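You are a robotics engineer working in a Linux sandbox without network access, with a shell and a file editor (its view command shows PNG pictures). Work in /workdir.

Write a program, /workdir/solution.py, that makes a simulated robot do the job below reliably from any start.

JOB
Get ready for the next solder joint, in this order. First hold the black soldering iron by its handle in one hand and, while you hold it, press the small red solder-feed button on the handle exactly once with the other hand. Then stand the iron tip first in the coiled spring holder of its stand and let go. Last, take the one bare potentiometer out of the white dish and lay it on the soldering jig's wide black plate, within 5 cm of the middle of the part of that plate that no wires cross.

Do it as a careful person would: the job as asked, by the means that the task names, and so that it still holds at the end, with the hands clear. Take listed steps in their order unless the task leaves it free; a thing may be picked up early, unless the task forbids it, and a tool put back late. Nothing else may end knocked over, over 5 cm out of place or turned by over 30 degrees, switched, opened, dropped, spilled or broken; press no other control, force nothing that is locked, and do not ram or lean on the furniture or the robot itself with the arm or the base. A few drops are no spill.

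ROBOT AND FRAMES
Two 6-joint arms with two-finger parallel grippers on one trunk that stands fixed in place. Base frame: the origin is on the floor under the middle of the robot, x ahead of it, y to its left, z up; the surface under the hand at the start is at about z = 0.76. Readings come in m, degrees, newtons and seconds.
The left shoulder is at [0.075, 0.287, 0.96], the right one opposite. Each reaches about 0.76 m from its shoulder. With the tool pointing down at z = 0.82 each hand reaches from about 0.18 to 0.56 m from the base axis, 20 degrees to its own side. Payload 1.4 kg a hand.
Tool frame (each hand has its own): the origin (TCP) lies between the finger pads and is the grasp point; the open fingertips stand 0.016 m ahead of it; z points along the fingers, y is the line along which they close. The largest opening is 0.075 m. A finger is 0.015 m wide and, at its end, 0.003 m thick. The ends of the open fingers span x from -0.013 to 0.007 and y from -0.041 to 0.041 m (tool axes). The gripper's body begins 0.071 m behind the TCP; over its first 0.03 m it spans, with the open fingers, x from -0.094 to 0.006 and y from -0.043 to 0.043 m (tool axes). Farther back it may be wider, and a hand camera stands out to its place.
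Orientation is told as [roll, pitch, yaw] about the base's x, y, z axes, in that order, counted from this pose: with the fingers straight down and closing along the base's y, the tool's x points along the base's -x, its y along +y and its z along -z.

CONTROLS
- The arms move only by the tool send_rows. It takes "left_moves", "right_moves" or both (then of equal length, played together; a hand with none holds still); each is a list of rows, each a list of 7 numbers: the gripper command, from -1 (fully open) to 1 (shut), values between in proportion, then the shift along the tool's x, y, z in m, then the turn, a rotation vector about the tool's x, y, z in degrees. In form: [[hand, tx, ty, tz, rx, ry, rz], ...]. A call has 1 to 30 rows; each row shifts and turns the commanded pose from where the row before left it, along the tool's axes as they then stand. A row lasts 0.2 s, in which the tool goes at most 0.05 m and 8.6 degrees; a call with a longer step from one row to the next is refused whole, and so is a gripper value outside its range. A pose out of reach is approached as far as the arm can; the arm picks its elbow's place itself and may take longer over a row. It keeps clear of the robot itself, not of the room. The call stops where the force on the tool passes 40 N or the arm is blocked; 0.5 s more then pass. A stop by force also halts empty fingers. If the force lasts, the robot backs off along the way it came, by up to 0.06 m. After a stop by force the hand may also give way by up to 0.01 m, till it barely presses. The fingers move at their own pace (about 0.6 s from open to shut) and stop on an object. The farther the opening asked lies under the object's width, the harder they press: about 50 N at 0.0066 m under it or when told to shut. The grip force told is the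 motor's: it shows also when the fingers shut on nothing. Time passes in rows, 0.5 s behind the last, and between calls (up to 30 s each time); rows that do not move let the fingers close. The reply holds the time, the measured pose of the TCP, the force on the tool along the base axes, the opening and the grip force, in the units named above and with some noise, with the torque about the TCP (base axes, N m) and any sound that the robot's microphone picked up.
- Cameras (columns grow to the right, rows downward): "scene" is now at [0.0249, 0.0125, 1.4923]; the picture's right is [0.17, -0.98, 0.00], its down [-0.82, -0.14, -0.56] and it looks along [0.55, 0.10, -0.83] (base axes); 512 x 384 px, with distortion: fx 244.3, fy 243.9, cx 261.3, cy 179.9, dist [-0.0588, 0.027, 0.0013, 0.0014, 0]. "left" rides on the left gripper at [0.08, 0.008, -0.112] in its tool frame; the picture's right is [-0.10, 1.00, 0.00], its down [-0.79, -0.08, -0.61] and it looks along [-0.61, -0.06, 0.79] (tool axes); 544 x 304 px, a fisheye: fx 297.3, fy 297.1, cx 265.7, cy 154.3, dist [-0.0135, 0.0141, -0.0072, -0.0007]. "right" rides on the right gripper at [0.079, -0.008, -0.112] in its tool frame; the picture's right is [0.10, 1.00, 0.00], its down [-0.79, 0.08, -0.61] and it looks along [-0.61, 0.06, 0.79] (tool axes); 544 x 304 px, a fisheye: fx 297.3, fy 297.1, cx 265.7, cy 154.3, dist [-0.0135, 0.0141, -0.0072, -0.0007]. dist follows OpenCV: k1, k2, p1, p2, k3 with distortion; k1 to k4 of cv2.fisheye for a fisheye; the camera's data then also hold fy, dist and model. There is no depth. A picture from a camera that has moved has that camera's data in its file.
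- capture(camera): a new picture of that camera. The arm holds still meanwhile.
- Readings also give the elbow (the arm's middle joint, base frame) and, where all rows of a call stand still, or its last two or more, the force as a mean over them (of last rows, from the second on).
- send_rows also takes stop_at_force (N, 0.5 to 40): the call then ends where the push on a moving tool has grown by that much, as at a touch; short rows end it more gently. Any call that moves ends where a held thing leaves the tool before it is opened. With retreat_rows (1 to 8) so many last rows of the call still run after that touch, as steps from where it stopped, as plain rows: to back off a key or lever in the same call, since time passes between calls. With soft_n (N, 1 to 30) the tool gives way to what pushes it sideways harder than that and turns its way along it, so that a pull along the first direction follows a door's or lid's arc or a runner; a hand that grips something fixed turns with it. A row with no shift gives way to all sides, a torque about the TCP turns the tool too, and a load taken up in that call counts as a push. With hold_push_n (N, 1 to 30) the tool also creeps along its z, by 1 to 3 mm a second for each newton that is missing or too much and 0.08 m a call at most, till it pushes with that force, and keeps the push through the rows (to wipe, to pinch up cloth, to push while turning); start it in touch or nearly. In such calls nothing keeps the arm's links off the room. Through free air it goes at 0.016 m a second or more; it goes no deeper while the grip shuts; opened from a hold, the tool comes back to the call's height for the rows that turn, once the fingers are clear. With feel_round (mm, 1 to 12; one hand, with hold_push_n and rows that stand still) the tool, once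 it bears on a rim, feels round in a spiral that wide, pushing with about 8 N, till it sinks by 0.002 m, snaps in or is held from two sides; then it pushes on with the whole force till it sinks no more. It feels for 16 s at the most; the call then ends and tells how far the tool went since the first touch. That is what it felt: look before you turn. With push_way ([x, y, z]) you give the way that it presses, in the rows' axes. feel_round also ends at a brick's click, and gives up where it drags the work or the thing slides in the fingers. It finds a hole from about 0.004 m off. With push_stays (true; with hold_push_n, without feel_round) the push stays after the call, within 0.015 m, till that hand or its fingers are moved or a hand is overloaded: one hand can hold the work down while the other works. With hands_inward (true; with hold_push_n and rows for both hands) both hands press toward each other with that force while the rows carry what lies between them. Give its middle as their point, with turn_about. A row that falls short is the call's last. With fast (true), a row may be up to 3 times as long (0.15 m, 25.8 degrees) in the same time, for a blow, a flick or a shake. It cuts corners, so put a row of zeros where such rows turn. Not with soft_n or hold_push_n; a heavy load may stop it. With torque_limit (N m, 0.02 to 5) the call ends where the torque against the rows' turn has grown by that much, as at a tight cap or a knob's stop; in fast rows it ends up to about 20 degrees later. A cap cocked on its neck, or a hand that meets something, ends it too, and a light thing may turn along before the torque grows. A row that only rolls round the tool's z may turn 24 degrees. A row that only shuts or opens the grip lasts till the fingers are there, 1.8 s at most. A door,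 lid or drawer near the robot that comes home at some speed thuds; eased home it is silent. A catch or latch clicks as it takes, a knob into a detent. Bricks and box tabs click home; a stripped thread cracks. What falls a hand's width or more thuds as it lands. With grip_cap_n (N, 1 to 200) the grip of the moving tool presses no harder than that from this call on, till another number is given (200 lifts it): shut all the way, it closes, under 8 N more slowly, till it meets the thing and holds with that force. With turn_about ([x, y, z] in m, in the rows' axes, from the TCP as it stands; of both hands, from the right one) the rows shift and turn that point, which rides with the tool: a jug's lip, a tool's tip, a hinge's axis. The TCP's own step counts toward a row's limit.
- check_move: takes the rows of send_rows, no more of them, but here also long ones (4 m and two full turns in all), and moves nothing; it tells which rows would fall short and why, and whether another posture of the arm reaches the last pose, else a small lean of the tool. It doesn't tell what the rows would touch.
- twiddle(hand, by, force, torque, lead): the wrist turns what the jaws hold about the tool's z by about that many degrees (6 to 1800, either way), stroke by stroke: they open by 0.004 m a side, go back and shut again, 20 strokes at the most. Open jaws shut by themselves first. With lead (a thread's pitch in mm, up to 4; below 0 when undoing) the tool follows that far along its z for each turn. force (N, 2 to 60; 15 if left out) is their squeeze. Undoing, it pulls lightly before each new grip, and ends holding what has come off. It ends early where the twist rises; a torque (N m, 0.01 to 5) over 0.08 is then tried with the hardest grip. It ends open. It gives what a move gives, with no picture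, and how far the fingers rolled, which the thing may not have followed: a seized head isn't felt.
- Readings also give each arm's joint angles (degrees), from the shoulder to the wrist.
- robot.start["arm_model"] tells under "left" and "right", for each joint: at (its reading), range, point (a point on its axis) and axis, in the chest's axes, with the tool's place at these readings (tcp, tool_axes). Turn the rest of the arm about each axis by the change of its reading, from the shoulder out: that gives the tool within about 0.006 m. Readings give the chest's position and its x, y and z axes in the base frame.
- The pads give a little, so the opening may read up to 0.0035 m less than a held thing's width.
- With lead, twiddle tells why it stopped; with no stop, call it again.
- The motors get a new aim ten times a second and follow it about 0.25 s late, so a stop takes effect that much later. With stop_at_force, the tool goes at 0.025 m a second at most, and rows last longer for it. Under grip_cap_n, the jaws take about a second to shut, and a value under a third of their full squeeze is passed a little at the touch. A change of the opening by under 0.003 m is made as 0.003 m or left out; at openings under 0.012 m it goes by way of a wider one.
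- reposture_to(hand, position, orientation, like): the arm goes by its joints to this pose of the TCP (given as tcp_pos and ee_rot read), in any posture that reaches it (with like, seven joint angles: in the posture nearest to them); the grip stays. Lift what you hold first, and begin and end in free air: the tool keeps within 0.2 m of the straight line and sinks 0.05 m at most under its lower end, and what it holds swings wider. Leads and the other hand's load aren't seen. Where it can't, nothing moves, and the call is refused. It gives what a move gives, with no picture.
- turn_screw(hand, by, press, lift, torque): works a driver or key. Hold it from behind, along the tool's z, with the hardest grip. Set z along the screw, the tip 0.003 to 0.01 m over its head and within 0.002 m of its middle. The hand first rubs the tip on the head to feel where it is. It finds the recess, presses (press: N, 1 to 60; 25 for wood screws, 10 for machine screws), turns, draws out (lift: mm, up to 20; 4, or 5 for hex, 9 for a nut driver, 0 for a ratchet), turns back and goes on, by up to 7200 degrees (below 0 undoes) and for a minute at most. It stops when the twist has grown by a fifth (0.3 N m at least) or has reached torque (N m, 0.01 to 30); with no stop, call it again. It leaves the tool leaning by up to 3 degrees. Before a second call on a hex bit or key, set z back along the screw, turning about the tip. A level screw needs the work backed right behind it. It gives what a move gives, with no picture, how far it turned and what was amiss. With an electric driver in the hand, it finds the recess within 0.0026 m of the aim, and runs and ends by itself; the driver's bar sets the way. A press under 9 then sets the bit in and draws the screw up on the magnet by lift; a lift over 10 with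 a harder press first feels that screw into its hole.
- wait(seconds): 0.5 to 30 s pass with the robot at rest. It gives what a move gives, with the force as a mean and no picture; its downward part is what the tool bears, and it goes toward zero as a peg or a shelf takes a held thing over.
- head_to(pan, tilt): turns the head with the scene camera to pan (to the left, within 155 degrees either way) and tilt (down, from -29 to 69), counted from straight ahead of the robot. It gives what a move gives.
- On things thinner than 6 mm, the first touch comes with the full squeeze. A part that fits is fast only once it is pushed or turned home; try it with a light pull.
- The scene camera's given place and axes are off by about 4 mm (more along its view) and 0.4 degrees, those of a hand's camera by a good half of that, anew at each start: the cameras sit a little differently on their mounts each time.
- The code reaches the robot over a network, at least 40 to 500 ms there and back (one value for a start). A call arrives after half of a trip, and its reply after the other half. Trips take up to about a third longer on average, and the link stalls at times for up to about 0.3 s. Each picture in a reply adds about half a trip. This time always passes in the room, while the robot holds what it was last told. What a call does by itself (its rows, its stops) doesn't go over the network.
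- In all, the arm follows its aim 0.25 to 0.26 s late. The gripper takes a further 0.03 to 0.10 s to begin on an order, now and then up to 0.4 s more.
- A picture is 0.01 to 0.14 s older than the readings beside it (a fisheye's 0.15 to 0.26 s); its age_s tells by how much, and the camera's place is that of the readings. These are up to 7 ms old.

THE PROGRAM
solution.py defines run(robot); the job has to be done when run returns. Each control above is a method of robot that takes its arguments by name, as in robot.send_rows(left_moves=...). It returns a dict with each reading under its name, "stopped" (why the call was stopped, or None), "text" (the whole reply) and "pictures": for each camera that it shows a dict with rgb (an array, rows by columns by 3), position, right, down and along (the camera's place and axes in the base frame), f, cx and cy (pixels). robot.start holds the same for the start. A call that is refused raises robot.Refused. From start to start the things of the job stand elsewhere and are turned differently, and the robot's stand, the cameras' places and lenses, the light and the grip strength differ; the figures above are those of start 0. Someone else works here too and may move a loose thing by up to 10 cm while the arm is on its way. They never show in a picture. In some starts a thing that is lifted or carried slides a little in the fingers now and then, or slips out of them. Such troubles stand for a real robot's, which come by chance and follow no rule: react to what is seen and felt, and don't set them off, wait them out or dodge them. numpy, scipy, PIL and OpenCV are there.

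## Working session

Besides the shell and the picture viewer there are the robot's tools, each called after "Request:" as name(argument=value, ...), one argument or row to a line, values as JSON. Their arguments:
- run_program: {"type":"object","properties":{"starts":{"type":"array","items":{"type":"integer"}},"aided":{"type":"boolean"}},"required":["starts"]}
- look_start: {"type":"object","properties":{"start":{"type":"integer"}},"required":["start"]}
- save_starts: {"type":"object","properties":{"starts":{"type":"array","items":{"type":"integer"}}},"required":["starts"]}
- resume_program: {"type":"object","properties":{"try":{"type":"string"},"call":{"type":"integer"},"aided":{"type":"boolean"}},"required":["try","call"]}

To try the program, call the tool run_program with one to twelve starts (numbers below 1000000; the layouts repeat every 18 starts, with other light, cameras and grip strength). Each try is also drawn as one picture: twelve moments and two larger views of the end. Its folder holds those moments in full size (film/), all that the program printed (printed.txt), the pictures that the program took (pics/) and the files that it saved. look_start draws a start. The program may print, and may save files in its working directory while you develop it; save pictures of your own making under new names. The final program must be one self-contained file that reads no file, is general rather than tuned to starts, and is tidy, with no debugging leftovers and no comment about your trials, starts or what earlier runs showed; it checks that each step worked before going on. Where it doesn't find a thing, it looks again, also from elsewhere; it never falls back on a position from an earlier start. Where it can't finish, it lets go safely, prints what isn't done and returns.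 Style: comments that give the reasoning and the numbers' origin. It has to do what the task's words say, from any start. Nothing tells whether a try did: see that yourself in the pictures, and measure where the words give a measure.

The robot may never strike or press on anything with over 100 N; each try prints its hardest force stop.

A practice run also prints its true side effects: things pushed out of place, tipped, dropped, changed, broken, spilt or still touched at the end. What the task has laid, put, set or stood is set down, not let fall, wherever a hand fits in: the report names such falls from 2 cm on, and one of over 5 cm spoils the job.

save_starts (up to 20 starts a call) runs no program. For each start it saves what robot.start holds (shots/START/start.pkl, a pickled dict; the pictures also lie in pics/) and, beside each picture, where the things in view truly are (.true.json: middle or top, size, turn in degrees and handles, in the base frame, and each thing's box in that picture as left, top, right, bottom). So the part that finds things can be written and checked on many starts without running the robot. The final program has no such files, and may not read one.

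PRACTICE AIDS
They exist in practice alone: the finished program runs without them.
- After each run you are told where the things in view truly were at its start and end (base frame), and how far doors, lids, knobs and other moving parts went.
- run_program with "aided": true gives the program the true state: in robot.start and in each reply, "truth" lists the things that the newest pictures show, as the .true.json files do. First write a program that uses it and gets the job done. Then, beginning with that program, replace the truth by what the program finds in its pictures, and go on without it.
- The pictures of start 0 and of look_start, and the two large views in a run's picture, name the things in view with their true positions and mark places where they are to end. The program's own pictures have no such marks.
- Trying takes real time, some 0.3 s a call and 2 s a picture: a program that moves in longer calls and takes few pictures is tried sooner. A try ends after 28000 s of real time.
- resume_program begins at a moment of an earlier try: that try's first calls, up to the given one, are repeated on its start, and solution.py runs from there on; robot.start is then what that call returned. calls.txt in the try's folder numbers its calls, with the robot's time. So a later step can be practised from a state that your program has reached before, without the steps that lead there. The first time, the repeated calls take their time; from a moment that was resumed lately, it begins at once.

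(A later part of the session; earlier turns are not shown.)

Request:
run_program(
  starts=[57,60,56,65,64,59,39,37,41,50,52,36],
  aided=true,
)

```text
start 57: the program ran to its end; ended at 313 s after 271 calls; force stops 0; side effects: none; picture: runs/037_start57/film.png
truly, at the start (base frame, m): soldering iron middle [0.343, -0.269, 0.771], turned 112.0 degrees; solder feed button middle [0.347, -0.268, 0.782], slid to -0.0 (shut 0.0, open 0.002); spring holder top [0.564, -0.166, 0.777], turned -90.0 degrees; jig-held potentiometer middle [0.52, 0.236, 0.773], turned -90.0 degrees; black jig plate top [0.38, 0.045, 0.779], turned -95.0 degrees; lead plug middle [0.377, 0.106, 0.763], turned to -0.1 degrees (shut 0.0, open 100.0); jig-held potentiometer middle [0.345, -0.002, 0.772], turned -95.0 degrees; jig-held potentiometer middle [0.361, -0.004, 0.772], turned -95.0 degrees; lead wire middle [0.452, 0.079, 0.78], turned to -0.0 degrees (shut 0.0, open 100.0); jig-held potentiometer middle [0.376, -0.005, 0.772], turned -95.0 degrees; potentiometer shaft middle [0.344, -0.014, 0.77], turned to 150.0 degrees (shut 0.0, open 300.0); wire lead middle [0.366, 0.205, 0.762], turned 95.0 degrees; potentiometer shaft middle [0.36, -0.016, 0.77], turned to 150.0 degrees (shut 0.0, open 300.0); lead plug middle [0.457, 0.114, 0.777], turned to 0.0 degrees (shut 0.0, open 100.0); jig-held potentiometer middle [0.392, -0.006, 0.772], turned -95.0 degrees; soldering jig middle [0.419, -0.004, 0.77], turned -95.0 degrees
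truly, at the end (base frame, m): soldering iron middle [0.352, -0.266, 0.771], turned 115.0 degrees; solder feed button middle [0.355, -0.264, 0.782], slid to -0.0 (shut 0.0, open 0.002); spring holder top [0.564, -0.166, 0.777], turned -90.0 degrees; black jig plate top [0.38, 0.045, 0.779], turned -95.0 degrees; lead dish middle [0.405, 0.59, 0.773], turned -90.0 degrees; solder feed tube middle [0.406, -0.626, 0.763]; iron cable middle [0.437, -0.604, 0.764]; cream card sheet middle [0.454, 0.312, 0.76], its own corners [[0.314, 0.502, 0.76], [0.31, 0.132, 0.76], [0.593, 0.122, 0.761], [0.597, 0.492, 0.76]], 100% lying open; short paper sheet middle [0.387, -0.208, 0.76], its own corners [[0.311, -0.126, 0.76], [0.297, -0.266, 0.761], [0.461, -0.284, 0.76], [0.48, -0.156, 0.76]], 100% lying open; packing tape roll middle [0.513, -0.274, 0.797], turned -90.0 degrees; heat dial middle [0.57, -0.516, 0.795], turned to 162.0 degrees (shut 0.0, open 270.0); spare solder spool middle [0.57, -0.445, 0.775], turned -90.0 degrees; feed dial middle [0.57, -0.565, 0.795], turned to 90.0 degrees (shut 0.0, open 270.0); station power switch middle [0.577, -0.616, 0.835], turned to -13.0 degrees (shut -13.0, open 13.0); pen cap middle [0.457, -0.202, 0.763], turned 94.0 degrees; circuit board middle [0.517, -0.264, 0.761], turned -97.0 degrees
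truly, parts that move: solder feed button slides from 0 (shut) to 2 (open) mm: -0 at the start, -0 to 0.2 on the way, -0 at the end; lead plug turns from 0 (shut) to 100 (open) degrees: -0.1 at the start, -0.1 to -0.1 on the way, -0.1 at the end; lead wire turns from 0 (shut) to 100 (open) degrees: -0 at the start, -0 to -0 on the way, 0 at the end; potentiometer shaft turns from 0 (shut) to 300 (open) degrees: 150 at the start, 150 to 150 on the way, 150 at the end; potentiometer shaft turns from 0 (shut) to 300 (open) degrees: 150 at the start, 150 to 150 on the way, 150 at the end; lead plug turns from 0 (shut) to 100 (open) degrees: 0 at the start, 0 to 0 on the way, 0 at the end; lead plug turns from 0 (shut) to 100 (open) degrees: -0 at the start, -0 to -0 on the way, -0 at the end; lead plug turns from 0 (shut) to 100 (open) degrees: -0 at the start, -0 to -0 on the way, -0 at the end
While pressing the iron's button and standing it in its coil: row 1 steps farther than a row can; nothing moved.
While pressing the iron's button and standing it in its coil: row 1 steps farther than a row can; nothing moved.
While pressing the iron's button and standing it in its coil: row 1 steps farther than a row can; nothing moved.
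While pressing the iron's button and standing it in its coil: row 1 steps farther than a row can; nothing moved.
While pressing the iron's button and standing it in its coil: row 1 steps farther than a row can; nothing moved.
While pressing the iron's button and standing it in its coil: row 1 steps farther than a row can; nothing moved.
While pressing the iron's button and standing it in its coil: row 1 steps farther than a row can; nothing moved.
Not done: pressing the iron's button and standing it in its coil, since row 1 steps farther than a row can; nothing moved.
Not done: one press of the feed button; it clicked 0 times.

start 60: the program ran to its end; ended at 449 s after 285 calls; force stops 0; side effects: none; picture: runs/037_start60/film.png
truly, at the start (base frame, m): soldering iron middle [0.297, -0.317, 0.771], turned 70.0 degrees; solder feed button middle [0.3, -0.318, 0.782], slid to -0.0 (shut 0.0, open 0.002); spring holder top [0.514, -0.216, 0.777], turned -90.0 degrees; jig-held potentiometer middle [0.47, 0.186, 0.773], turned -90.0 degrees; black jig plate top [0.33, -0.005, 0.779], turned -95.0 degrees; lead plug middle [0.327, 0.056, 0.763], turned to -0.1 degrees (shut 0.0, open 100.0); jig-held potentiometer middle [0.295, -0.052, 0.772], turned -95.0 degrees; jig-held potentiometer middle [0.311, -0.053, 0.772], turned -95.0 degrees; lead wire middle [0.32, 0.12, 0.762], turned to 0.0 degrees (shut 0.0, open 100.0); jig-held potentiometer middle [0.326, -0.055, 0.772], turned -95.0 degrees; lead wire middle [0.402, 0.029, 0.78], turned to -0.0 degrees (shut 0.0, open 100.0); potentiometer shaft middle [0.294, -0.064, 0.77], turned to 150.0 degrees (shut 0.0, open 300.0); potentiometer shaft middle [0.31, -0.066, 0.77], turned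 to 150.0 degrees (shut 0.0, open 300.0); jig-held potentiometer middle [0.342, -0.056, 0.772], turned -95.0 degrees; soldering jig middle [0.369, -0.054, 0.77], turned -95.0 degrees; lead plug middle [0.407, 0.064, 0.777], turned to 0.0 degrees (shut 0.0, open 100.0)
truly, at the end (base frame, m): soldering iron middle [0.3, -0.314, 0.771], turned 72.0 degrees; solder feed button middle [0.303, -0.315, 0.783], slid to -0.0 (shut 0.0, open 0.002); spring holder top [0.514, -0.216, 0.777], turned -90.0 degrees; black jig plate top [0.33, -0.005, 0.779], turned -95.0 degrees; lead dish middle [0.355, 0.54, 0.773], turned -90.0 degrees; kitchen scale tare button middle [0.299, 0.67, 0.779], slid to -0.0 (shut 0.0, open 0.002); solder feed tube middle [0.366, -0.637, 0.763]; iron cable middle [0.351, -0.661, 0.765]; short paper sheet middle [0.337, -0.258, 0.76], its own corners [[0.261, -0.176, 0.76], [0.247, -0.317, 0.761], [0.411, -0.334, 0.76], [0.429, -0.206, 0.76]], 100% lying open; packing tape roll middle [0.463, -0.323, 0.797], turned -90.0 degrees; cream card sheet middle [0.404, 0.262, 0.76], its own corners [[0.264, 0.452, 0.76], [0.26, 0.082, 0.76], [0.543, 0.072, 0.761], [0.547, 0.442, 0.76]], 100% lying open; heat dial middle [0.52, -0.566, 0.795], turned to 162.0 degrees (shut 0.0, open 270.0); spare solder spool middle [0.52, -0.495, 0.775], turned -90.0 degrees; pen cap middle [0.407, -0.251, 0.763], turned 95.0 degrees; circuit board middle [0.467, -0.314, 0.761], turned -97.0 degrees; kitchen scale middle [0.385, 0.725, 0.769], turned -90.0 degrees
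truly, parts that move: solder feed button slides from 0 (shut) to 2 (open) mm: -0 at the start, -0 to 1.4 on the way, -0 at the end; lead plug turns from 0 (shut) to 100 (open) degrees: -0.1 at the start, -0.1 to -0.1 on the way, -0.1 at the end; lead wire turns from 0 (shut) to 100 (open) degrees: 0 at the start, 0 to 0 on the way, 0 at the end; lead wire turns from 0 (shut) to 100 (open) degrees: -0 at the start, -0 to -0 on the way, -0 at the end; potentiometer shaft turns from 0 (shut) to 300 (open) degrees: 150 at the start, 150 to 150 on the way, 150 at the end; potentiometer shaft turns from 0 (shut) to 300 (open) degrees: 150 at the start, 150 to 150 on the way, 150 at the end; lead plug turns from 0 (shut) to 100 (open) degrees: 0 at the start, 0 to 0 on the way, 0 at the end; lead plug turns from 0 (shut) to 100 (open) degrees: -0 at the start, -0 to -0 on the way, -0 at the end
While pressing the iron's button and standing it in its coil: the right hand was stopped: stopped in row 4 (right hand): the held thing left the tool; the commanded pose is now the measured one.
While pressing the iron's button and standing it in its coil: row 1 steps farther than a row can; nothing moved.
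While pressing the iron's button and standing it in its coil: row 1 steps farther than a row can; nothing moved.
While pressing the iron's button and standing it in its coil: row 1 steps farther than a row can; nothing moved.
While pressing the iron's button and standing it in its coil: row 1 steps farther than a row can; nothing moved.
While pressing the iron's button and standing it in its coil: row 1 steps farther than a row can; nothing moved.
While pressing the iron's button and standing it in its coil: row 1 steps farther than a row can; nothing moved.
Not done: pressing the iron's button and standing it in its coil, since row 1 steps farther than a row can; nothing moved.
Not done: one press of the feed button; it clicked 0 times.

start 56: the program ran to its end; ended at 267 s after 213 calls; force stops 0; side effects: none; picture: runs/037_start56/film.png
truly, at the start (base frame, m): soldering iron middle [0.312, -0.301, 0.771], turned 66.0 degrees; solder feed button middle [0.316, -0.302, 0.782], slid to -0.0 (shut 0.0, open 0.002); spring holder top [0.514, -0.216, 0.777], turned -90.0 degrees; jig-held potentiometer middle [0.47, 0.186, 0.773], turned -90.0 degrees; black jig plate top [0.33, -0.005, 0.779], turned -95.0 degrees; jig-held potentiometer middle [0.295, -0.052, 0.772], turned -95.0 degrees; jig-held potentiometer middle [0.311, -0.054, 0.772], turned -95.0 degrees; potentiometer shaft middle [0.294, -0.064, 0.77], turned to 150.0 degrees (shut 0.0, open 300.0); jig-held potentiometer middle [0.326, -0.055, 0.772], turned -95.0 degrees; potentiometer shaft middle [0.31, -0.066, 0.77], turned to 150.0 degrees (shut 0.0, open 300.0); potentiometer shaft middle [0.325, -0.067, 0.77], turned to 150.0 degrees (shut 0.0, open 300.0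); jig-held potentiometer middle [0.342, -0.056, 0.772], turned -95.0 degrees; lead plug middle [0.327, 0.056, 0.763], turned to -0.1 degrees (shut 0.0, open 100.0); potentiometer shaft middle [0.341, -0.069, 0.77], turned to 150.0 degrees (shut 0.0, open 300.0); jig-held potentiometer middle [0.357, -0.058, 0.772], turned -95.0 degrees; soldering jig middle [0.369, -0.054, 0.77], turned -95.0 degrees
truly, at the end (base frame, m): soldering iron middle [0.528, -0.208, 0.886], turned -143.0 degrees; solder feed button middle [0.516, -0.205, 0.888], slid to -0.0 (shut 0.0, open 0.002); spring holder top [0.514, -0.216, 0.777], turned -90.0 degrees; black jig plate top [0.33, -0.005, 0.779], turned -95.0 degrees; potentiometer shaft middle [0.45, -0.078, 0.771], turned to 150.0 degrees (shut 0.0, open 300.0); potentiometer shaft middle [0.434, -0.076, 0.771], turned to 150.0 degrees (shut 0.0, open 300.0); wired potentiometer middle [0.451, -0.065, 0.772], turned -95.0 degrees; lead wire middle [0.451, -0.031, 0.78], turned to -0.1 degrees (shut 0.0, open 100.0); wired potentiometer middle [0.435, -0.064, 0.772], turned -95.0 degrees; lead wire middle [0.435, -0.03, 0.78], turned to -0.7 degrees (shut 0.0, open 100.0); potentiometer shaft middle [0.419, -0.075, 0.771], turned to 150.0 degrees (shut 0.0, open 300.0); wired potentiometer middle [0.42, -0.062, 0.772], turned -95.0 degrees; lead wire middle [0.419, -0.029, 0.78], turned to -0.7 degrees (shut 0.0, open 100.0); potentiometer shaft middle [0.403, -0.073, 0.771], turned to 150.0 degrees (shut 0.0, open 300.0); wired potentiometer middle [0.404, -0.061, 0.772], turned -95.0 degrees; lead wire middle [0.405, -0.028, 0.78], turned to -0.7 degrees (shut 0.0, open 100.0)
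truly, parts that move: solder feed button slides from 0 (shut) to 2 (open) mm: -0 at the start, -0 to 2 on the way, -0 at the end; potentiometer shaft turns from 0 (shut) to 300 (open) degrees: 150 at the start, 150 to 150 on the way, 150 at the end; potentiometer shaft turns from 0 (shut) to 300 (open) degrees: 150 at the start, 150 to 150 on the way, 150 at the end; potentiometer shaft turns from 0 (shut) to 300 (open) degrees: 150 at the start, 150 to 150 on the way, 150 at the end; lead plug turns from 0 (shut) to 100 (open) degrees: -0.1 at the start, -0.1 to -0.1 on the way, -0.1 at the end; potentiometer shaft turns from 0 (shut) to 300 (open) degrees: 150 at the start, 150 to 150 on the way, 150 at the end; lead plug turns from 0 (shut) to 100 (open) degrees: -0 at the start, -0 to -0 on the way, -0 at the end; lead plug turns from 0 (shut) to 100 (open) degrees: -0 at the start, -0 to -0 on the way, -0 at the end

start 65: the program ran to its end; ended at 395 s after 283 calls; force stops 0; side effects: none; picture: runs/037_start65/film.png
truly, at the start (base frame, m): soldering iron middle [0.29, -0.169, 0.771], turned 105.0 degrees; solder feed button middle [0.294, -0.168, 0.782], slid to -0.0 (shut 0.0, open 0.002); spring holder top [0.514, -0.066, 0.777], turned -90.0 degrees; jig-held potentiometer middle [0.47, 0.336, 0.773], turned -90.0 degrees; black jig plate top [0.33, 0.145, 0.779], turned -95.0 degrees; jig-held potentiometer middle [0.311, 0.097, 0.772], turned -95.0 degrees; jig-held potentiometer middle [0.326, 0.095, 0.772], turned -95.0 degrees; jig-held potentiometer middle [0.295, 0.098, 0.772], turned -95.0 degrees; jig-held potentiometer middle [0.342, 0.094, 0.772], turned -95.0 degrees; potentiometer shaft middle [0.31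, 0.084, 0.77], turned to 150.0 degrees (shut 0.0, open 300.0); potentiometer shaft middle [0.325, 0.083, 0.77], turned to 150.0 degrees (shut 0.0, open 300.0); potentiometer shaft middle [0.294, 0.086, 0.77], turned to 150.0 degrees (shut 0.0, open 300.0); jig-held potentiometer middle [0.357, 0.092, 0.772], turned -95.0 degrees; potentiometer shaft middle [0.341, 0.082, 0.77], turned to 150.0 degrees (shut 0.0, open 300.0); potentiometer shaft middle [0.356, 0.08, 0.77], turned to 150.0 degrees (shut 0.0, open 300.0); soldering jig middle [0.369, 0.096, 0.77], turned -95.0 degrees
truly, at the end (base frame, m): soldering iron middle [0.289, -0.166, 0.771], turned 107.0 degrees; solder feed button middle [0.293, -0.165, 0.782], slid to -0.0 (shut 0.0, open 0.002); spring holder top [0.514, -0.066, 0.777], turned -90.0 degrees; black jig plate top [0.33, 0.145, 0.779], turned -95.0 degrees; solder feed tube middle [0.362, -0.52, 0.768]; iron cable middle [0.383, -0.51, 0.765]; cream card sheet middle [0.404, 0.412, 0.76], its own corners [[0.264, 0.602, 0.76], [0.26, 0.232, 0.76], [0.543, 0.222, 0.761], [0.547, 0.592, 0.76]], 100% lying open; lead plug middle [0.291, 0.672, 0.766], turned to -0.0 degrees (shut 0.0, open 100.0); station power switch middle [0.527, -0.516, 0.835], turned to -13.0 degrees (shut -13.0, open 13.0); lead dish middle [0.355, 0.69, 0.773], turned -90.0 degrees; lead plug middle [0.291, 0.722, 0.766], turned to -0.0 degrees (shut 0.0, open 100.0); weighing dish middle [0.47, 0.359, 0.77], turned -90.0 degrees; feed dial middle [0.52, -0.465, 0.795], turned to 90.0 degrees (shut 0.0, open 270.0); heat dial middle [0.52, -0.416, 0.795], turned to 162.0 degrees (shut 0.0, open 270.0); spare solder spool middle [0.52, -0.345, 0.775], turned -90.0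 degrees; alcohol dispenser middle [0.54, -0.6, 0.792], turned -90.0 degrees
truly, parts that move: solder feed button slides from 0 (shut) to 2 (open) mm: -0 at the start, -0 to 0.5 on the way, -0 at the end; potentiometer shaft turns from 0 (shut) to 300 (open) degrees: 150 at the start, 150 to 150 on the way, 150 at the end; potentiometer shaft turns from 0 (shut) to 300 (open) degrees: 150 at the start, 150 to 150 on the way, 150 at the end; potentiometer shaft turns from 0 (shut) to 300 (open) degrees: 150 at the start, 150 to 150 on the way, 150 at the end; potentiometer shaft turns from 0 (shut) to 300 (open) degrees: 150 at the start, 150 to 150 on the way, 150 at the end; potentiometer shaft turns from 0 (shut) to 300 (open) degrees: 150 at the start, 150 to 150 on the way, 150 at the end; lead plug turns from 0 (shut) to 100 (open) degrees: 0 at the start, 0 to 0 on the way, 0 at the end; lead plug turns from 0 (shut) to 100 (open) degrees: -0 at the start, -0 to -0 on the way, -0 at the end
While pressing the iron's button and standing it in its coil: row 1 steps farther than a row can; nothing moved.
While pressing the iron's button and standing it in its coil: row 1 steps farther than a row can; nothing moved.
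While pressing the iron's button and standing it in its coil: row 1 steps farther than a row can; nothing moved.
While pressing the iron's button and standing it in its coil: row 1 steps farther than a row can; nothing moved.
While pressing the iron's button and standing it in its coil: row 1 steps farther than a row can; nothing moved.
While pressing the iron's button and standing it in its coil: row 1 steps farther than a row can; nothing moved.
While pressing the iron's button and standing it in its coil: row 1 steps farther than a row can; nothing moved.
Not done: pressing the iron's button and standing it in its coil, since row 1 steps farther than a row can; nothing moved.
Not done: one press of the feed button; it clicked 0 times.

start 64: the program ran to its end; ended at 380 s after 364 calls; force stops 0; side effects: none; picture: runs/037_start64/film.png
truly, at the start (base frame, m): soldering iron middle [0.301, -0.248, 0.771], turned 76.0 degrees; solder feed button middle [0.305, -0.248, 0.782], slid to -0.0 (shut 0.0, open 0.002); spring holder top [0.514, -0.166, 0.777], turned -90.0 degrees; jig-held potentiometer middle [0.47, 0.236, 0.773], turned -90.0 degrees; black jig plate top [0.33, 0.045, 0.779], turned -95.0 degrees; jig-held potentiometer middle [0.295, -0.002, 0.772], turned -95.0 degrees; jig-held potentiometer middle [0.311, -0.004, 0.772], turned -95.0 degrees; potentiometer shaft middle [0.294, -0.014, 0.77], turned to 150.0 degrees (shut 0.0, open 300.0); potentiometer shaft middle [0.31, -0.016, 0.77], turned to 150.0 degrees (shut 0.0, open 300.0); jig-held potentiometer middle [0.326, -0.005, 0.772], turned -95.0 degrees; short paper sheet middle [0.337, -0.208, 0.76], its own corners [[0.261, -0.126, 0.76], [0.247,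 -0.266, 0.761], [0.411, -0.284, 0.76], [0.429, -0.156, 0.76]], 100% lying open; potentiometer shaft middle [0.325, -0.017, 0.77], turned to 150.0 degrees (shut 0.0, open 300.0); jig-held potentiometer middle [0.342, -0.006, 0.772], turned -95.0 degrees; packing tape roll middle [0.463, -0.274, 0.797], turned -90.0 degrees; potentiometer shaft middle [0.341, -0.019, 0.77], turned to 150.0 degrees (shut 0.0, open 300.0); jig-held potentiometer middle [0.357, -0.008, 0.772], turned -95.0 degrees
truly, at the end (base frame, m): soldering iron middle [0.309, -0.249, 0.771], turned 79.0 degrees; solder feed button middle [0.313, -0.249, 0.782], slid to -0.0 (shut 0.0, open 0.002); spring holder top [0.514, -0.166, 0.777], turned -90.0 degrees; black jig plate top [0.33, 0.045, 0.779], turned -95.0 degrees; lead dish middle [0.355, 0.59, 0.773], turned -90.0 degrees; iron cable middle [0.371, -0.608, 0.765]; solder feed tube middle [0.368, -0.624, 0.763]; kitchen scale tare button middle [0.299, 0.72, 0.779], slid to -0.0 (shut 0.0, open 0.002); cream card sheet middle [0.404, 0.312, 0.76], its own corners [[0.264, 0.502, 0.76], [0.26, 0.132, 0.76], [0.543, 0.122, 0.761], [0.547, 0.492, 0.76]], 100% lying open; heat dial middle [0.52, -0.516, 0.795], turned to 162.0 degrees (shut 0.0, open 270.0); packing tape roll middle [0.463, -0.274, 0.797], turned -90.0 degrees; spare solder spool middle [0.52, -0.445, 0.775], turned -90.0 degrees; feed dial middle [0.52, -0.565, 0.795], turned to 90.0 degrees (shut 0.0, open 270.0); short paper sheet middle [0.337, -0.208, 0.76], its own corners [[0.261, -0.126, 0.76], [0.247, -0.266, 0.76], [0.411, -0.284, 0.76], [0.429, -0.156, 0.76]], 100% lying open; station power switch middle [0.527, -0.616, 0.835], turned to -13.0 degrees (shut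 -13.0, open 13.0); circuit board middle [0.467, -0.264, 0.761], turned -97.0 degrees
truly, parts that move: solder feed button slides from 0 (shut) to 2 (open) mm: -0 at the start, -0 to 1.1 on the way, -0 at the end; potentiometer shaft turns from 0 (shut) to 300 (open) degrees: 150 at the start, 150 to 150 on the way, 150 at the end; potentiometer shaft turns from 0 (shut) to 300 (open) degrees: 150 at the start, 150 to 150 on the way, 150 at the end; potentiometer shaft turns from 0 (shut) to 300 (open) degrees: 150 at the start, 150 to 150 on the way, 150 at the end; potentiometer shaft turns from 0 (shut) to 300 (open) degrees: 150 at the start, 150 to 150 on the way, 150 at the end; lead plug turns from 0 (shut) to 100 (open) degrees: -0 at the start, -0 to -0 on the way, -0 at the end; lead plug turns from 0 (shut) to 100 (open) degrees: -0 at the start, -0 to -0 on the way, -0 at the end; lead wire turns from 0 (shut) to 100 (open) degrees: -0 at the start, -0 to -0 on the way, -0 at the end
While pressing the iron's button and standing it in its coil: row 1 steps farther than a row can; nothing moved.
While pressing the iron's button and standing it in its coil: row 1 steps farther than a row can; nothing moved.
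While pressing the iron's button and standing it in its coil: row 1 steps farther than a row can; nothing moved.
While pressing the iron's button and standing it in its coil: row 1 steps farther than a row can; nothing moved.
While pressing the iron's button and standing it in its coil: row 1 steps farther than a row can; nothing moved.
While pressing the iron's button and standing it in its coil: row 1 steps farther than a row can; nothing moved.
While pressing the iron's button and standing it in its coil: row 1 steps farther than a row can; nothing moved.
Not done: pressing the iron's button and standing it in its coil, since row 1 steps farther than a row can; nothing moved.
Not done: one press of the feed button; it clicked 0 times.

start 59: the program ran to its end; ended at 298 s after 226 calls; force stops 0; side effects: none; picture: runs/037_start59/film.png
truly, at the start (base frame, m): soldering iron middle [0.443, -0.255, 0.771], turned 105.0 degrees; solder feed button middle [0.447, -0.254, 0.782], slid to -0.0 (shut 0.0, open 0.002); spring holder top [0.664, -0.166, 0.777], turned -90.0 degrees; jig-held potentiometer middle [0.62, 0.236, 0.773], turned -90.0 degrees; black jig plate top [0.48, 0.045, 0.779], turned -95.0 degrees; short paper sheet middle [0.487, -0.208, 0.76], its own corners [[0.411, -0.126, 0.76], [0.397, -0.266, 0.761], [0.561, -0.284, 0.76], [0.579, -0.156, 0.76]], 100% lying open; jig-held potentiometer middle [0.445, -0.002, 0.772], turned -95.0 degrees; lead plug middle [0.477, 0.106, 0.763], turned to -0.2 degrees (shut 0.0, open 100.0); jig-held potentiometer middle [0.461, -0.004, 0.772], turned -95.0 degrees; jig-held potentiometer middle [0.476, -0.005, 0.772], turned -95.0 degrees; jig-held potentiometer middle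 [0.492, -0.006, 0.772], turned -95.0 degrees; soldering jig middle [0.519, -0.004, 0.77], turned -95.0 degrees; jig-held potentiometer middle [0.508, -0.008, 0.772], turned -95.0 degrees; pen cap middle [0.557, -0.202, 0.763], turned 95.0 degrees; lower paper sheet middle [0.528, -0.095, 0.76], its own corners [[0.426, 0.012, 0.76], [0.405, -0.178, 0.761], [0.63, -0.204, 0.76], [0.65, -0.011, 0.76]], 100% lying open; lead plug middle [0.557, 0.113, 0.777], turned to 0.0 degrees (shut 0.0, open 100.0)
truly, at the end (base frame, m): soldering iron middle [0.678, -0.158, 0.886], turned -150.0 degrees; solder feed button middle [0.666, -0.159, 0.889], slid to -0.0 (shut 0.0, open 0.002); spring holder top [0.664, -0.166, 0.777], turned -90.0 degrees; black jig plate top [0.48, 0.045, 0.779], turned -95.0 degrees; lead wire middle [0.555, 0.022, 0.78], turned to -0.7 degrees (shut 0.0, open 100.0); lead wire middle [0.569, 0.021, 0.78], turned to -0.8 degrees (shut 0.0, open 100.0); lead wire middle [0.585, 0.02, 0.78], turned to -0.8 degrees (shut 0.0, open 100.0); lead wire middle [0.555, 0.056, 0.78], turned to -0.0 degrees (shut 0.0, open 100.0); lead wire middle [0.572, 0.056, 0.78], turned to 0.0 degrees (shut 0.0, open 100.0); lead wire middle [0.601, 0.019, 0.78], turned to -0.1 degrees (shut 0.0, open 100.0); lead wire middle [0.585, 0.054, 0.78], turned to 0.0 degrees (shut 0.0, open 100.0); jig-held potentiometer middle [0.539, -0.011, 0.772], turned -95.0 degrees; jig-held potentiometer middle [0.523, -0.009, 0.772], turned -95.0 degrees; wired potentiometer middle [0.554, -0.011, 0.772], turned -95.0 degrees; lead wire middle [0.552, 0.079, 0.78], turned to -0.0 degrees (shut 0.0, open 100.0); jig-held potentiometer middle [0.508, -0.008, 0.772], turned -95.0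 degrees
truly, parts that move: solder feed button slides from 0 (shut) to 2 (open) mm: -0 at the start, -0 to 2 on the way, -0 at the end; lead plug turns from 0 (shut) to 100 (open) degrees: -0.2 at the start, -0.2 to -0.2 on the way, -0.2 at the end; lead plug turns from 0 (shut) to 100 (open) degrees: 0 at the start, 0 to 0 on the way, 0 at the end; lead plug turns from 0 (shut) to 100 (open) degrees: -0 at the start, -0 to -0 on the way, -0 at the end; lead plug turns from 0 (shut) to 100 (open) degrees: -0 at the start, -0 to -0 on the way, -0 at the end; lead plug turns from 0 (shut) to 100 (open) degrees: -0 at the start, -0 to -0 on the way, -0 at the end; lead wire turns from 0 (shut) to 100 (open) degrees: 0 at the start, 0 to 0 on the way, 0 at the end; lead plug turns from 0 (shut) to 100 (open) degrees: -0 at the start, -0 to -0 on the way, -0 at the end

start 39: the program ran to its end; ended at 333 s after 314 calls; force stops 0; side effects: none; picture: runs/037_start39/film.png
truly, at the start (base frame, m): soldering iron middle [0.343, -0.269, 0.771], turned 112.0 degrees; solder feed button middle [0.347, -0.268, 0.782], slid to -0.0 (shut 0.0, open 0.002); spring holder top [0.564, -0.166, 0.777], turned -90.0 degrees; jig-held potentiometer middle [0.52, 0.236, 0.773], turned -90.0 degrees; black jig plate top [0.38, 0.045, 0.779], turned -95.0 degrees; jig-held potentiometer middle [0.345, -0.002, 0.772], turned -95.0 degrees; potentiometer shaft middle [0.344, -0.014, 0.77], turned to 150.0 degrees (shut 0.0, open 300.0); jig-held potentiometer middle [0.361, -0.004, 0.772], turned -95.0 degrees; potentiometer shaft middle [0.36, -0.016, 0.77], turned to 150.0 degrees (shut 0.0, open 300.0); lead plug middle [0.377, 0.106, 0.763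], turned to -0.1 degrees (shut 0.0, open 100.0); jig-held potentiometer middle [0.376, -0.005, 0.772], turned -95.0 degrees; jig-held potentiometer middle [0.392, -0.006, 0.772], turned -95.0 degrees; jig-held potentiometer middle [0.407, -0.008, 0.772], turned -95.0 degrees; soldering jig middle [0.419, -0.004, 0.77], turned -95.0 degrees; short paper sheet middle [0.387, -0.208, 0.76], its own corners [[0.311, -0.126, 0.76], [0.297, -0.266, 0.761], [0.461, -0.284, 0.76], [0.479, -0.156, 0.76]], 100% lying open; wire lead middle [0.366, 0.205, 0.762], turned 95.0 degrees
truly, at the end (base frame, m): soldering iron middle [0.354, -0.261, 0.771], turned 119.0 degrees; solder feed button middle [0.357, -0.259, 0.782], slid to -0.0 (shut 0.0, open 0.002); spring holder top [0.564, -0.166, 0.777], turned -90.0 degrees; black jig plate top [0.38, 0.045, 0.779], turned -95.0 degrees; lead dish middle [0.405, 0.59, 0.773], turned -90.0 degrees; solder feed tube middle [0.409, -0.622, 0.763]; iron cable middle [0.441, -0.599, 0.764]; cream card sheet middle [0.454, 0.312, 0.76], its own corners [[0.314, 0.502, 0.76], [0.31, 0.132, 0.76], [0.593, 0.122, 0.761], [0.597, 0.492, 0.76]], 100% lying open; short paper sheet middle [0.387, -0.208, 0.76], its own corners [[0.311, -0.126, 0.76], [0.297, -0.266, 0.761], [0.461, -0.284, 0.76], [0.479, -0.156, 0.76]], 100% lying open; packing tape roll middle [0.513, -0.274, 0.797], turned -90.0 degrees; heat dial middle [0.57, -0.516, 0.795], turned to 162.0 degrees (shut 0.0, open 270.0); spare solder spool middle [0.57, -0.445, 0.775], turned -90.0 degrees; feed dial middle [0.57, -0.565, 0.795], turned to 90.0 degrees (shut 0.0, open 270.0); station power switch middle [0.577, -0.616, 0.835], turned to -13.0 degrees (shut -13.0, open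 13.0); pen cap middle [0.457, -0.202, 0.763], turned 94.0 degrees; circuit board middle [0.517, -0.264, 0.761], turned -97.0 degrees
truly, parts that move: solder feed button slides from 0 (shut) to 2 (open) mm: -0 at the start, -0 to 1.1 on the way, -0 at the end; potentiometer shaft turns from 0 (shut) to 300 (open) degrees: 150 at the start, 150 to 150 on the way, 150 at the end; potentiometer shaft turns from 0 (shut) to 300 (open) degrees: 150 at the start, 150 to 150 on the way, 150 at the end; lead plug turns from 0 (shut) to 100 (open) degrees: -0.1 at the start, -0.1 to -0 on the way, -0 at the end; lead plug turns from 0 (shut) to 100 (open) degrees: -0 at the start, -0 to -0 on the way, -0 at the end; lead plug turns from 0 (shut) to 100 (open) degrees: -0 at the start, -0 to -0 on the way, -0 at the end; lead wire turns from 0 (shut) to 100 (open) degrees: 0 at the start, 0 to 0 on the way, 0 at the end; lead plug turns from 0 (shut) to 100 (open) degrees: -0 at the start, -0 to -0 on the way, -0 at the end
While pressing the iron's button and standing it in its coil: the right hand was stopped: stopped in row 4 (right hand): the held thing left the tool; the commanded pose is now the measured one.
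While pressing the iron's button and standing it in its coil: row 1 steps farther than a row can; nothing moved.
While pressing the iron's button and standing it in its coil: row 1 steps farther than a row can; nothing moved.
While pressing the iron's button and standing it in its coil: row 1 steps farther than a row can; nothing moved.
While pressing the iron's button and standing it in its coil: row 1 steps farther than a row can; nothing moved.
While pressing the iron's button and standing it in its coil: row 1 steps farther than a row can; nothing moved.
While pressing the iron's button and standing it in its coil: row 1 steps farther than a row can; nothing moved.
Not done: pressing the iron's button and standing it in its coil, since row 1 steps farther than a row can; nothing moved.
Not done: one press of the feed button; it clicked 0 times.

start 37: the program ran to its end; ended at 325 s after 250 calls; force stops 0; side effects: none; picture: runs/037_start37/film.png
truly, at the start (base frame, m): soldering iron middle [0.269, -0.314, 0.771], turned 102.0 degrees; solder feed button middle [0.273, -0.312, 0.782], slid to -0.0 (shut 0.0, open 0.002); spring holder top [0.464, -0.216, 0.777], turned -90.0 degrees; jig-held potentiometer middle [0.42, 0.186, 0.773], turned -90.0 degrees; black jig plate top [0.28, -0.005, 0.779], turned -95.0 degrees; jig-held potentiometer middle [0.261, -0.054, 0.772], turned -95.0 degrees; jig-held potentiometer middle [0.276, -0.055, 0.772], turned -95.0 degrees; jig-held potentiometer middle [0.245, -0.052, 0.772], turned -95.0 degrees; jig-held potentiometer middle [0.292, -0.056, 0.772], turned -95.0 degrees; potentiometer shaft middle [0.26, -0.066, 0.77], turned to 150.0 degrees (shut 0.0, open 300.0); potentiometer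 shaft middle [0.275, -0.067, 0.77], turned to 150.0 degrees (shut 0.0, open 300.0); jig-held potentiometer middle [0.307, -0.058, 0.772], turned -95.0 degrees; potentiometer shaft middle [0.244, -0.064, 0.77], turned to 150.0 degrees (shut 0.0, open 300.0); potentiometer shaft middle [0.291, -0.069, 0.77], turned to 150.0 degrees (shut 0.0, open 300.0); soldering jig middle [0.319, -0.054, 0.77], turned -95.0 degrees; lead wire middle [0.355, -0.028, 0.78], turned to -0.7 degrees (shut 0.0, open 100.0)
truly, at the end (base frame, m): soldering iron middle [0.48, -0.211, 0.886], turned -162.0 degrees; solder feed button middle [0.468, -0.207, 0.889], slid to -0.0 (shut 0.0, open 0.002); spring holder top [0.465, -0.215, 0.777], turned -91.0 degrees; black jig plate top [0.28, -0.005, 0.779], turned -95.0 degrees; potentiometer shaft middle [0.4, -0.077, 0.771], turned to 150.0 degrees (shut 0.0, open 300.0); tip sponge middle [0.437, -0.166, 0.769]; wired potentiometer middle [0.401, -0.065, 0.772], turned -95.0 degrees; potentiometer shaft middle [0.384, -0.076, 0.771], turned to 150.0 degrees (shut 0.0, open 300.0); wired potentiometer middle [0.385, -0.064, 0.772], turned -95.0 degrees; rubber band middle [0.443, -0.077, 0.762]; lead wire middle [0.401, -0.031, 0.78], turned to -0.0 degrees (shut 0.0, open 100.0); rubber band middle [0.449, -0.081, 0.761]; potentiometer shaft middle [0.369, -0.075, 0.771], turned to 150.0 degrees (shut 0.0, open 300.0); lead wire middle [0.385, -0.03, 0.78], turned to -0.7 degrees (shut 0.0, open 100.0); wired potentiometer middle [0.37, -0.062, 0.772], turned -95.0 degrees; iron stand middle [0.463, -0.194, 0.804], turned -133.0 degrees
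truly, parts that move: solder feed button slides from 0 (shut) to 2 (open) mm: -0 at the start, -0 to 2 on the way, -0 at the end; potentiometer shaft turns from 0 (shut) to 300 (open) degrees: 150 at the start, 150 to 150 on the way, 150 at the end; potentiometer shaft turns from 0 (shut) to 300 (open) degrees: 150 at the start, 150 to 150 on the way, 150 at the end; potentiometer shaft turns from 0 (shut) to 300 (open) degrees: 150 at the start, 150 to 150 on the way, 150 at the end; potentiometer shaft turns from 0 (shut) to 300 (open) degrees: 150 at the start, 150 to 150 on the way, 150 at the end; lead wire turns from 0 (shut) to 100 (open) degrees: -0.7 at the start, -0.7 to -0 on the way, -0 at the end; lead plug turns from 0 (shut) to 100 (open) degrees: -0 at the start, -0 to -0 on the way, -0 at the end; lead plug turns from 0 (shut) to 100 (open) degrees: -0 at the start, -0 to -0 on the way, -0 at the end

start 41: the program ran to its end; ended at 452 s after 376 calls; force stops 0; side effects: none; picture: runs/037_start41/film.png
truly, at the start (base frame, m): soldering iron middle [0.443, -0.255, 0.771], turned 105.0 degrees; spring holder top [0.664, -0.166, 0.777], turned -90.0 degrees; jig-held potentiometer middle [0.62, 0.236, 0.773], turned -90.0 degrees; black jig plate top [0.48, 0.045, 0.779], turned -95.0 degrees; jig-held potentiometer middle [0.445, -0.002, 0.772], turned -95.0 degrees; jig-held potentiometer middle [0.461, -0.004, 0.772], turned -95.0 degrees; jig-held potentiometer middle [0.476, -0.005, 0.772], turned -95.0 degrees; jig-held potentiometer middle [0.492, -0.006, 0.772], turned -95.0 degrees; jig-held potentiometer middle [0.508, -0.008, 0.772], turned -95.0 degrees; soldering jig middle [0.519, -0.004, 0.77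], turned -95.0 degrees; jig-held potentiometer middle [0.523, -0.009, 0.772], turned -95.0 degrees; jig-held potentiometer middle [0.539, -0.01, 0.772], turned -95.0 degrees; lead plug middle [0.557, 0.113, 0.777], turned to 0.0 degrees (shut 0.0, open 100.0); lead wire middle [0.555, 0.022, 0.78], turned to -0.7 degrees (shut 0.0, open 100.0); iron cable middle [0.529, -0.608, 0.764]; solder feed tube middle [0.517, -0.641, 0.764]
truly, at the end (base frame, m): soldering iron middle [0.677, -0.161, 0.887], turned -167.0 degrees; solder feed button middle [0.665, -0.162, 0.889], slid to -0.0 (shut 0.0, open 0.002); spring holder top [0.664, -0.166, 0.777], turned -90.0 degrees; black jig plate top [0.48, 0.045, 0.779], turned -95.0 degrees; lead wire middle [0.555, 0.022, 0.78], turned to -0.7 degrees (shut 0.0, open 100.0); lead wire middle [0.569, 0.021, 0.78], turned to -0.8 degrees (shut 0.0, open 100.0); lead wire middle [0.555, 0.056, 0.78], turned to -0.0 degrees (shut 0.0, open 100.0); lead wire middle [0.585, 0.02, 0.78], turned to -0.8 degrees (shut 0.0, open 100.0); lead wire middle [0.572, 0.056, 0.78], turned to 0.0 degrees (shut 0.0, open 100.0); lead wire middle [0.585, 0.054, 0.78], turned to 0.0 degrees (shut 0.0, open 100.0); jig-held potentiometer middle [0.523, -0.009, 0.772], turned -95.0 degrees; jig-held potentiometer middle [0.539, -0.011, 0.772], turned -95.0 degrees; lead wire middle [0.552, 0.079, 0.78], turned to -0.0 degrees (shut 0.0, open 100.0); lead wire middle [0.601, 0.019, 0.78], turned to -0.1 degrees (shut 0.0, open 100.0); jig-held potentiometer middle [0.508, -0.008, 0.772], turned -95.0 degrees; wired potentiometer middle [0.554, -0.011, 0.772], turned -95.0 degrees
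truly, parts that move: lead plug turns from 0 (shut) to 100 (open) degrees: 0 at the start, 0 to 0 on the way, 0 at the end; lead wire turns from 0 (shut) to 100 (open) degrees: -0.7 at the start, -0.7 to -0.7 on the way, -0.7 at the end; lead plug turns from 0 (shut) to 100 (open) degrees: -0 at the start, -0 to -0 on the way, -0 at the end; lead plug turns from 0 (shut) to 100 (open) degrees: -0 at the start, -0 to -0 on the way, -0 at the end; lead plug turns from 0 (shut) to 100 (open) degrees: -0 at the start, -0 to -0 on the way, -0 at the end; lead plug turns from 0 (shut) to 100 (open) degrees: -0 at the start, -0 to -0 on the way, -0 at the end; lead plug turns from 0 (shut) to 100 (open) degrees: 0 at the start, 0 to 0 on the way, 0 at the end; lead plug turns from 0 (shut) to 100 (open) degrees: -0 at the start, -0 to -0 on the way, -0 at the end
While pressing the iron's button and standing it in its coil: the left hand was stopped: stopped in row 5 (left hand): the arm was blocked; the commanded pose is now the measured one.

start 50: the program ran to its end; ended at 284 s after 236 calls; force stops 0; side effects: none; picture: runs/037_start50/film.png
truly, at the start (base frame, m): soldering iron middle [0.4, -0.199, 0.771], turned 109.0 degrees; solder feed button middle [0.403, -0.197, 0.782], slid to -0.0 (shut 0.0, open 0.002); spring holder top [0.614, -0.116, 0.777], turned -90.0 degrees; jig-held potentiometer middle [0.57, 0.286, 0.773], turned -90.0 degrees; black jig plate top [0.43, 0.095, 0.779], turned -95.0 degrees; short paper sheet middle [0.437, -0.158, 0.76], its own corners [[0.361, -0.076, 0.76], [0.347, -0.216, 0.76], [0.511, -0.234, 0.76], [0.529, -0.106, 0.76]], 100% lying open; jig-held potentiometer middle [0.395,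 0.048, 0.772], turned -95.0 degrees; jig-held potentiometer middle [0.411, 0.046, 0.772], turned -95.0 degrees; jig-held potentiometer middle [0.426, 0.045, 0.772], turned -95.0 degrees; lead plug middle [0.427, 0.156, 0.763], turned to -0.1 degrees (shut 0.0, open 100.0); jig-held potentiometer middle [0.442, 0.044, 0.772], turned -95.0 degrees; jig-held potentiometer middle [0.457, 0.042, 0.772], turned -95.0 degrees; lower paper sheet middle [0.478, -0.045, 0.76], its own corners [[0.376, 0.062, 0.76], [0.355, -0.128, 0.761], [0.58, -0.154, 0.76], [0.6, 0.039, 0.76]], 100% lying open; soldering jig middle [0.469, 0.046, 0.77], turned -95.0 degrees; wire lead middle [0.416, 0.255, 0.762], turned 95.0 degrees; pen cap middle [0.507, -0.152, 0.763], turned 95.0 degrees
truly, at the end (base frame, m): soldering iron middle [0.628, -0.109, 0.886], turned -155.0 degrees; solder feed button middle [0.616, -0.109, 0.889], slid to -0.0 (shut 0.0, open 0.002); spring holder top [0.614, -0.116, 0.777], turned -90.0 degrees; black jig plate top [0.43, 0.095, 0.779], turned -95.0 degrees; lead wire middle [0.519, 0.071, 0.78], turned to -0.7 degrees (shut 0.0, open 100.0); lead wire middle [0.505, 0.072, 0.78], turned to -0.7 degrees (shut 0.0, open 100.0); lead wire middle [0.535, 0.07, 0.78], turned to -0.7 degrees (shut 0.0, open 100.0); lead wire middle [0.551, 0.069, 0.78], turned to -0.0 degrees (shut 0.0, open 100.0); wired potentiometer middle [0.52, 0.038, 0.772], turned -95.0 degrees; wired potentiometer middle [0.504, 0.039, 0.772], turned -95.0 degrees; potentiometer shaft middle [0.519, 0.025, 0.771], turned to 150.0 degrees (shut 0.0, open 300.0); potentiometer shaft middle [0.503, 0.027, 0.771], turned to 150.0 degrees (shut 0.0, open 300.0); wired potentiometer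 middle [0.535, 0.036, 0.772], turned -95.0 degrees; jig-held potentiometer middle [0.489, 0.04, 0.772], turned -95.0 degrees; potentiometer shaft middle [0.534, 0.024, 0.771], turned to 150.0 degrees (shut 0.0, open 300.0); potentiometer shaft middle [0.487, 0.027, 0.77], turned to 150.0 degrees (shut 0.0, open 300.0)
truly, parts that move: solder feed button slides from 0 (shut) to 2 (open) mm: -0 at the start, -0 to 2 on the way, -0 at the end; lead plug turns from 0 (shut) to 100 (open) degrees: -0.1 at the start, -0.1 to -0 on the way, -0 at the end; lead plug turns from 0 (shut) to 100 (open) degrees: -0 at the start, -0 to -0 on the way, -0 at the end; lead plug turns from 0 (shut) to 100 (open) degrees: -0 at the start, -0 to -0 on the way, -0 at the end; lead wire turns from 0 (shut) to 100 (open) degrees: 0 at the start, 0 to 0 on the way, 0 at the end; lead plug turns from 0 (shut) to 100 (open) degrees: -0 at the start, -0 to -0 on the way, -0 at the end; lead plug turns from 0 (shut) to 100 (open) degrees: 0 at the start, 0 to 0 on the way, 0 at the end; lead wire turns from 0 (shut) to 100 (open) degrees: -0 at the start, -0 to -0 on the way, -0 at the end
While pressing the iron's button and standing it in its coil: the right hand was stopped: stopped in row 4 (right hand): the held thing left the tool; the commanded pose is now the measured one.

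start 52: the program ran to its end; ended at 272 s after 219 calls; force stops 0; side effects: none; picture: runs/037_start52/film.png
truly, at the start (base frame, m): soldering iron middle [0.398, -0.2, 0.771], turned 111.0 degrees; solder feed button middle [0.402, -0.198, 0.782], slid to -0.0 (shut 0.0, open 0.002); spring holder top [0.614, -0.116, 0.777], turned -90.0 degrees; jig-held potentiometer middle [0.57, 0.286, 0.773], turned -90.0 degrees; black jig plate top [0.43, 0.095, 0.779], turned -95.0 degrees; jig-held potentiometer middle [0.395, 0.048, 0.772], turned -95.0 degrees; potentiometer shaft middle [0.394, 0.036, 0.77], turned to 150.0 degrees (shut 0.0, open 300.0); short paper sheet middle [0.437, -0.158, 0.76], its own corners [[0.361, -0.076, 0.76], [0.347, -0.216, 0.761], [0.511, -0.234, 0.76], [0.529, -0.106, 0.76]], 100% lying open; jig-held potentiometer middle [0.411, 0.046, 0.772], turned -95.0 degrees; potentiometer shaft middle [0.41, 0.034, 0.77], turned to 150.0 degrees (shut 0.0, open 300.0); jig-held potentiometer middle [0.426, 0.045, 0.772], turned -95.0 degrees; potentiometer shaft middle [0.425, 0.033, 0.77], turned to 150.0 degrees (shut 0.0, open 300.0); lead plug middle [0.427, 0.156, 0.763], turned to -0.1 degrees (shut 0.0, open 100.0); jig-held potentiometer middle [0.442, 0.044, 0.772], turned -95.0 degrees; potentiometer shaft middle [0.441, 0.031, 0.77], turned to 150.0 degrees (shut 0.0, open 300.0); jig-held potentiometer middle [0.457, 0.042, 0.772], turned -95.0 degrees
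truly, at the end (base frame, m): soldering iron middle [0.629, -0.113, 0.887], turned -173.0 degrees; spring holder top [0.614, -0.116, 0.777], turned -90.0 degrees; black jig plate top [0.43, 0.095, 0.779], turned -95.0 degrees; lead wire middle [0.519, 0.071, 0.78], turned to -0.7 degrees (shut 0.0, open 100.0); lead wire middle [0.505, 0.072, 0.78], turned to -0.7 degrees (shut 0.0, open 100.0); lead wire middle [0.535, 0.07, 0.78], turned to -0.8 degrees (shut 0.0, open 100.0); lead wire middle [0.551, 0.069, 0.78], turned to -0.1 degrees (shut 0.0, open 100.0); wired potentiometer middle [0.52, 0.037, 0.772], turned -95.0 degrees; wired potentiometer middle [0.504, 0.039, 0.772], turned -95.0 degrees; potentiometer shaft middle [0.519, 0.025, 0.771], turned to 150.0 degrees (shut 0.0, open 300.0); wired potentiometer middle [0.535, 0.036, 0.772], turned -95.0 degrees; potentiometer shaft middle [0.503, 0.026, 0.771], turned to 150.0 degrees (shut 0.0, open 300.0); potentiometer shaft middle [0.534, 0.024, 0.771], turned to 150.0 degrees (shut 0.0, open 300.0); jig-held potentiometer middle [0.489, 0.04, 0.772], turned -95.0 degrees; wired potentiometer middle [0.551, 0.035, 0.772], turned -95.0 degrees; potentiometer shaft middle [0.488, 0.027, 0.77], turned to 150.0 degrees (shut 0.0, open 300.0)
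truly, parts that move: solder feed button slides from 0 (shut) to 2 (open) mm: -0 at the start, -0 to 2 on the way, -0 at the end; potentiometer shaft turns from 0 (shut) to 300 (open) degrees: 150 at the start, 150 to 150 on the way, 150 at the end; potentiometer shaft turns from 0 (shut) to 300 (open) degrees: 150 at the start, 150 to 150 on the way, 150 at the end; potentiometer shaft turns from 0 (shut) to 300 (open) degrees: 150 at the start, 150 to 150 on the way, 150 at the end; lead plug turns from 0 (shut) to 100 (open) degrees: -0.1 at the start, -0.1 to -0 on the way, -0 at the end; potentiometer shaft turns from 0 (shut) to 300 (open) degrees: 150 at the start, 150 to 150 on the way, 150 at the end; lead plug turns from 0 (shut) to 100 (open) degrees: -0 at the start, -0 to -0 on the way, -0 at the end; lead plug turns from 0 (shut) to 100 (open) degrees: -0 at the start, -0 to -0 on the way, -0 at the end

start 36: the program ran to its end; ended at 376 s after 308 calls; force stops 0; side effects: none; picture: runs/037_start36/film.png
truly, at the start (base frame, m): soldering iron middle [0.353, -0.209, 0.771], turned 106.0 degrees; solder feed button middle [0.356, -0.208, 0.782], slid to -0.0 (shut 0.0, open 0.002); spring holder top [0.564, -0.116, 0.777], turned -90.0 degrees; jig-held potentiometer middle [0.52, 0.286, 0.773], turned -90.0 degrees; black jig plate top [0.38, 0.095, 0.779], turned -95.0 degrees; jig-held potentiometer middle [0.345, 0.048, 0.772], turned -95.0 degrees; jig-held potentiometer middle [0.361, 0.046, 0.772], turned -95.0 degrees; short paper sheet middle [0.387, -0.158, 0.76], its own corners [[0.311, -0.076, 0.76], [0.297, -0.216, 0.761], [0.461, -0.234, 0.76], [0.479, -0.106, 0.76]], 100% lying open; potentiometer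 shaft middle [0.344, 0.036, 0.77], turned to 150.0 degrees (shut 0.0, open 300.0); jig-held potentiometer middle [0.376, 0.045, 0.772], turned -95.0 degrees; potentiometer shaft middle [0.36, 0.034, 0.77], turned to 150.0 degrees (shut 0.0, open 300.0); lead plug middle [0.377, 0.156, 0.763], turned to -0.1 degrees (shut 0.0, open 100.0); potentiometer shaft middle [0.375, 0.033, 0.77], turned to 150.0 degrees (shut 0.0, open 300.0); jig-held potentiometer middle [0.392, 0.044, 0.772], turned -95.0 degrees; potentiometer shaft middle [0.391, 0.031, 0.77], turned to 150.0 degrees (shut 0.0, open 300.0); jig-held potentiometer middle [0.407, 0.042, 0.772], turned -95.0 degrees
truly, at the end (base frame, m): soldering iron middle [0.364, -0.204, 0.771], turned 109.0 degrees; solder feed button middle [0.367, -0.203, 0.782], slid to -0.0 (shut 0.0, open 0.002); spring holder top [0.564, -0.116, 0.777], turned -90.0 degrees; black jig plate top [0.38, 0.095, 0.779], turned -95.0 degrees; solder feed tube middle [0.413, -0.575, 0.763]; iron cable middle [0.435, -0.552, 0.764]; lead dish middle [0.405, 0.64, 0.773], turned -90.0 degrees; cream card sheet middle [0.454, 0.362, 0.76], its own corners [[0.314, 0.552, 0.76], [0.31, 0.182, 0.76], [0.593, 0.172, 0.761], [0.597, 0.542, 0.76]], 100% lying open; heat dial middle [0.57, -0.466, 0.795], turned to 162.0 degrees (shut 0.0, open 270.0); station power switch middle [0.577, -0.566, 0.835], turned to -13.0 degrees (shut -13.0, open 13.0); feed dial middle [0.57, -0.515, 0.795], turned to 90.0 degrees (shut 0.0, open 270.0); spare solder spool middle [0.57, -0.395, 0.775], turned -90.0 degrees; weighing dish middle [0.52, 0.309, 0.77], turned -90.0 degrees; packing tape roll middle [0.513, -0.224, 0.797], turned -90.0 degrees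; short paper sheet middle [0.387, -0.158, 0.76], its own corners [[0.311, -0.076, 0.76], [0.297, -0.217, 0.76], [0.461, -0.234, 0.76], [0.479, -0.106, 0.76]], 100% lying open; feeder spool middle [0.665, -0.51, 0.903], turned to 0.0 degrees (shut 0.0, open 360.0)
truly, parts that move: solder feed button slides from 0 (shut) to 2 (open) mm: -0 at the start, -0 to 1.3 on the way, -0 at the end; potentiometer shaft turns from 0 (shut) to 300 (open) degrees: 150 at the start, 150 to 150 on the way, 150 at the end; potentiometer shaft turns from 0 (shut) to 300 (open) degrees: 150 at the start, 150 to 150 on the way, 150 at the end; lead plug turns from 0 (shut) to 100 (open) degrees: -0.1 at the start, -0.1 to -0 on the way, -0 at the end; potentiometer shaft turns from 0 (shut) to 300 (open) degrees: 150 at the start, 150 to 150 on the way, 150 at the end; potentiometer shaft turns from 0 (shut) to 300 (open) degrees: 150 at the start, 150 to 150 on the way, 150 at the end; lead plug turns from 0 (shut) to 100 (open) degrees: -0 at the start, -0 to -0 on the way, -0 at the end; lead plug turns from 0 (shut) to 100 (open) degrees: 0 at the start, 0 to 0 on the way, 0 at the end
While pressing the iron's button and standing it in its coil: row 1 steps farther than a row can; nothing moved.
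While pressing the iron's button and standing it in its coil: row 1 steps farther than a row can; nothing moved.
While pressing the iron's button and standing it in its coil: row 1 steps farther than a row can; nothing moved.
While pressing the iron's button and standing it in its coil: row 1 steps farther than a row can; nothing moved.
While pressing the iron's button and standing it in its coil: row 1 steps farther than a row can; nothing moved.
While pressing the iron's button and standing it in its coil: row 1 steps farther than a row can; nothing moved.
While pressing the iron's button and standing it in its coil: row 1 steps farther than a row can; nothing moved.
Not done: pressing the iron's button and standing it in its coil, since row 1 steps farther than a row can; nothing moved.
Not done: one press of the feed button; it clicked 0 times.
```

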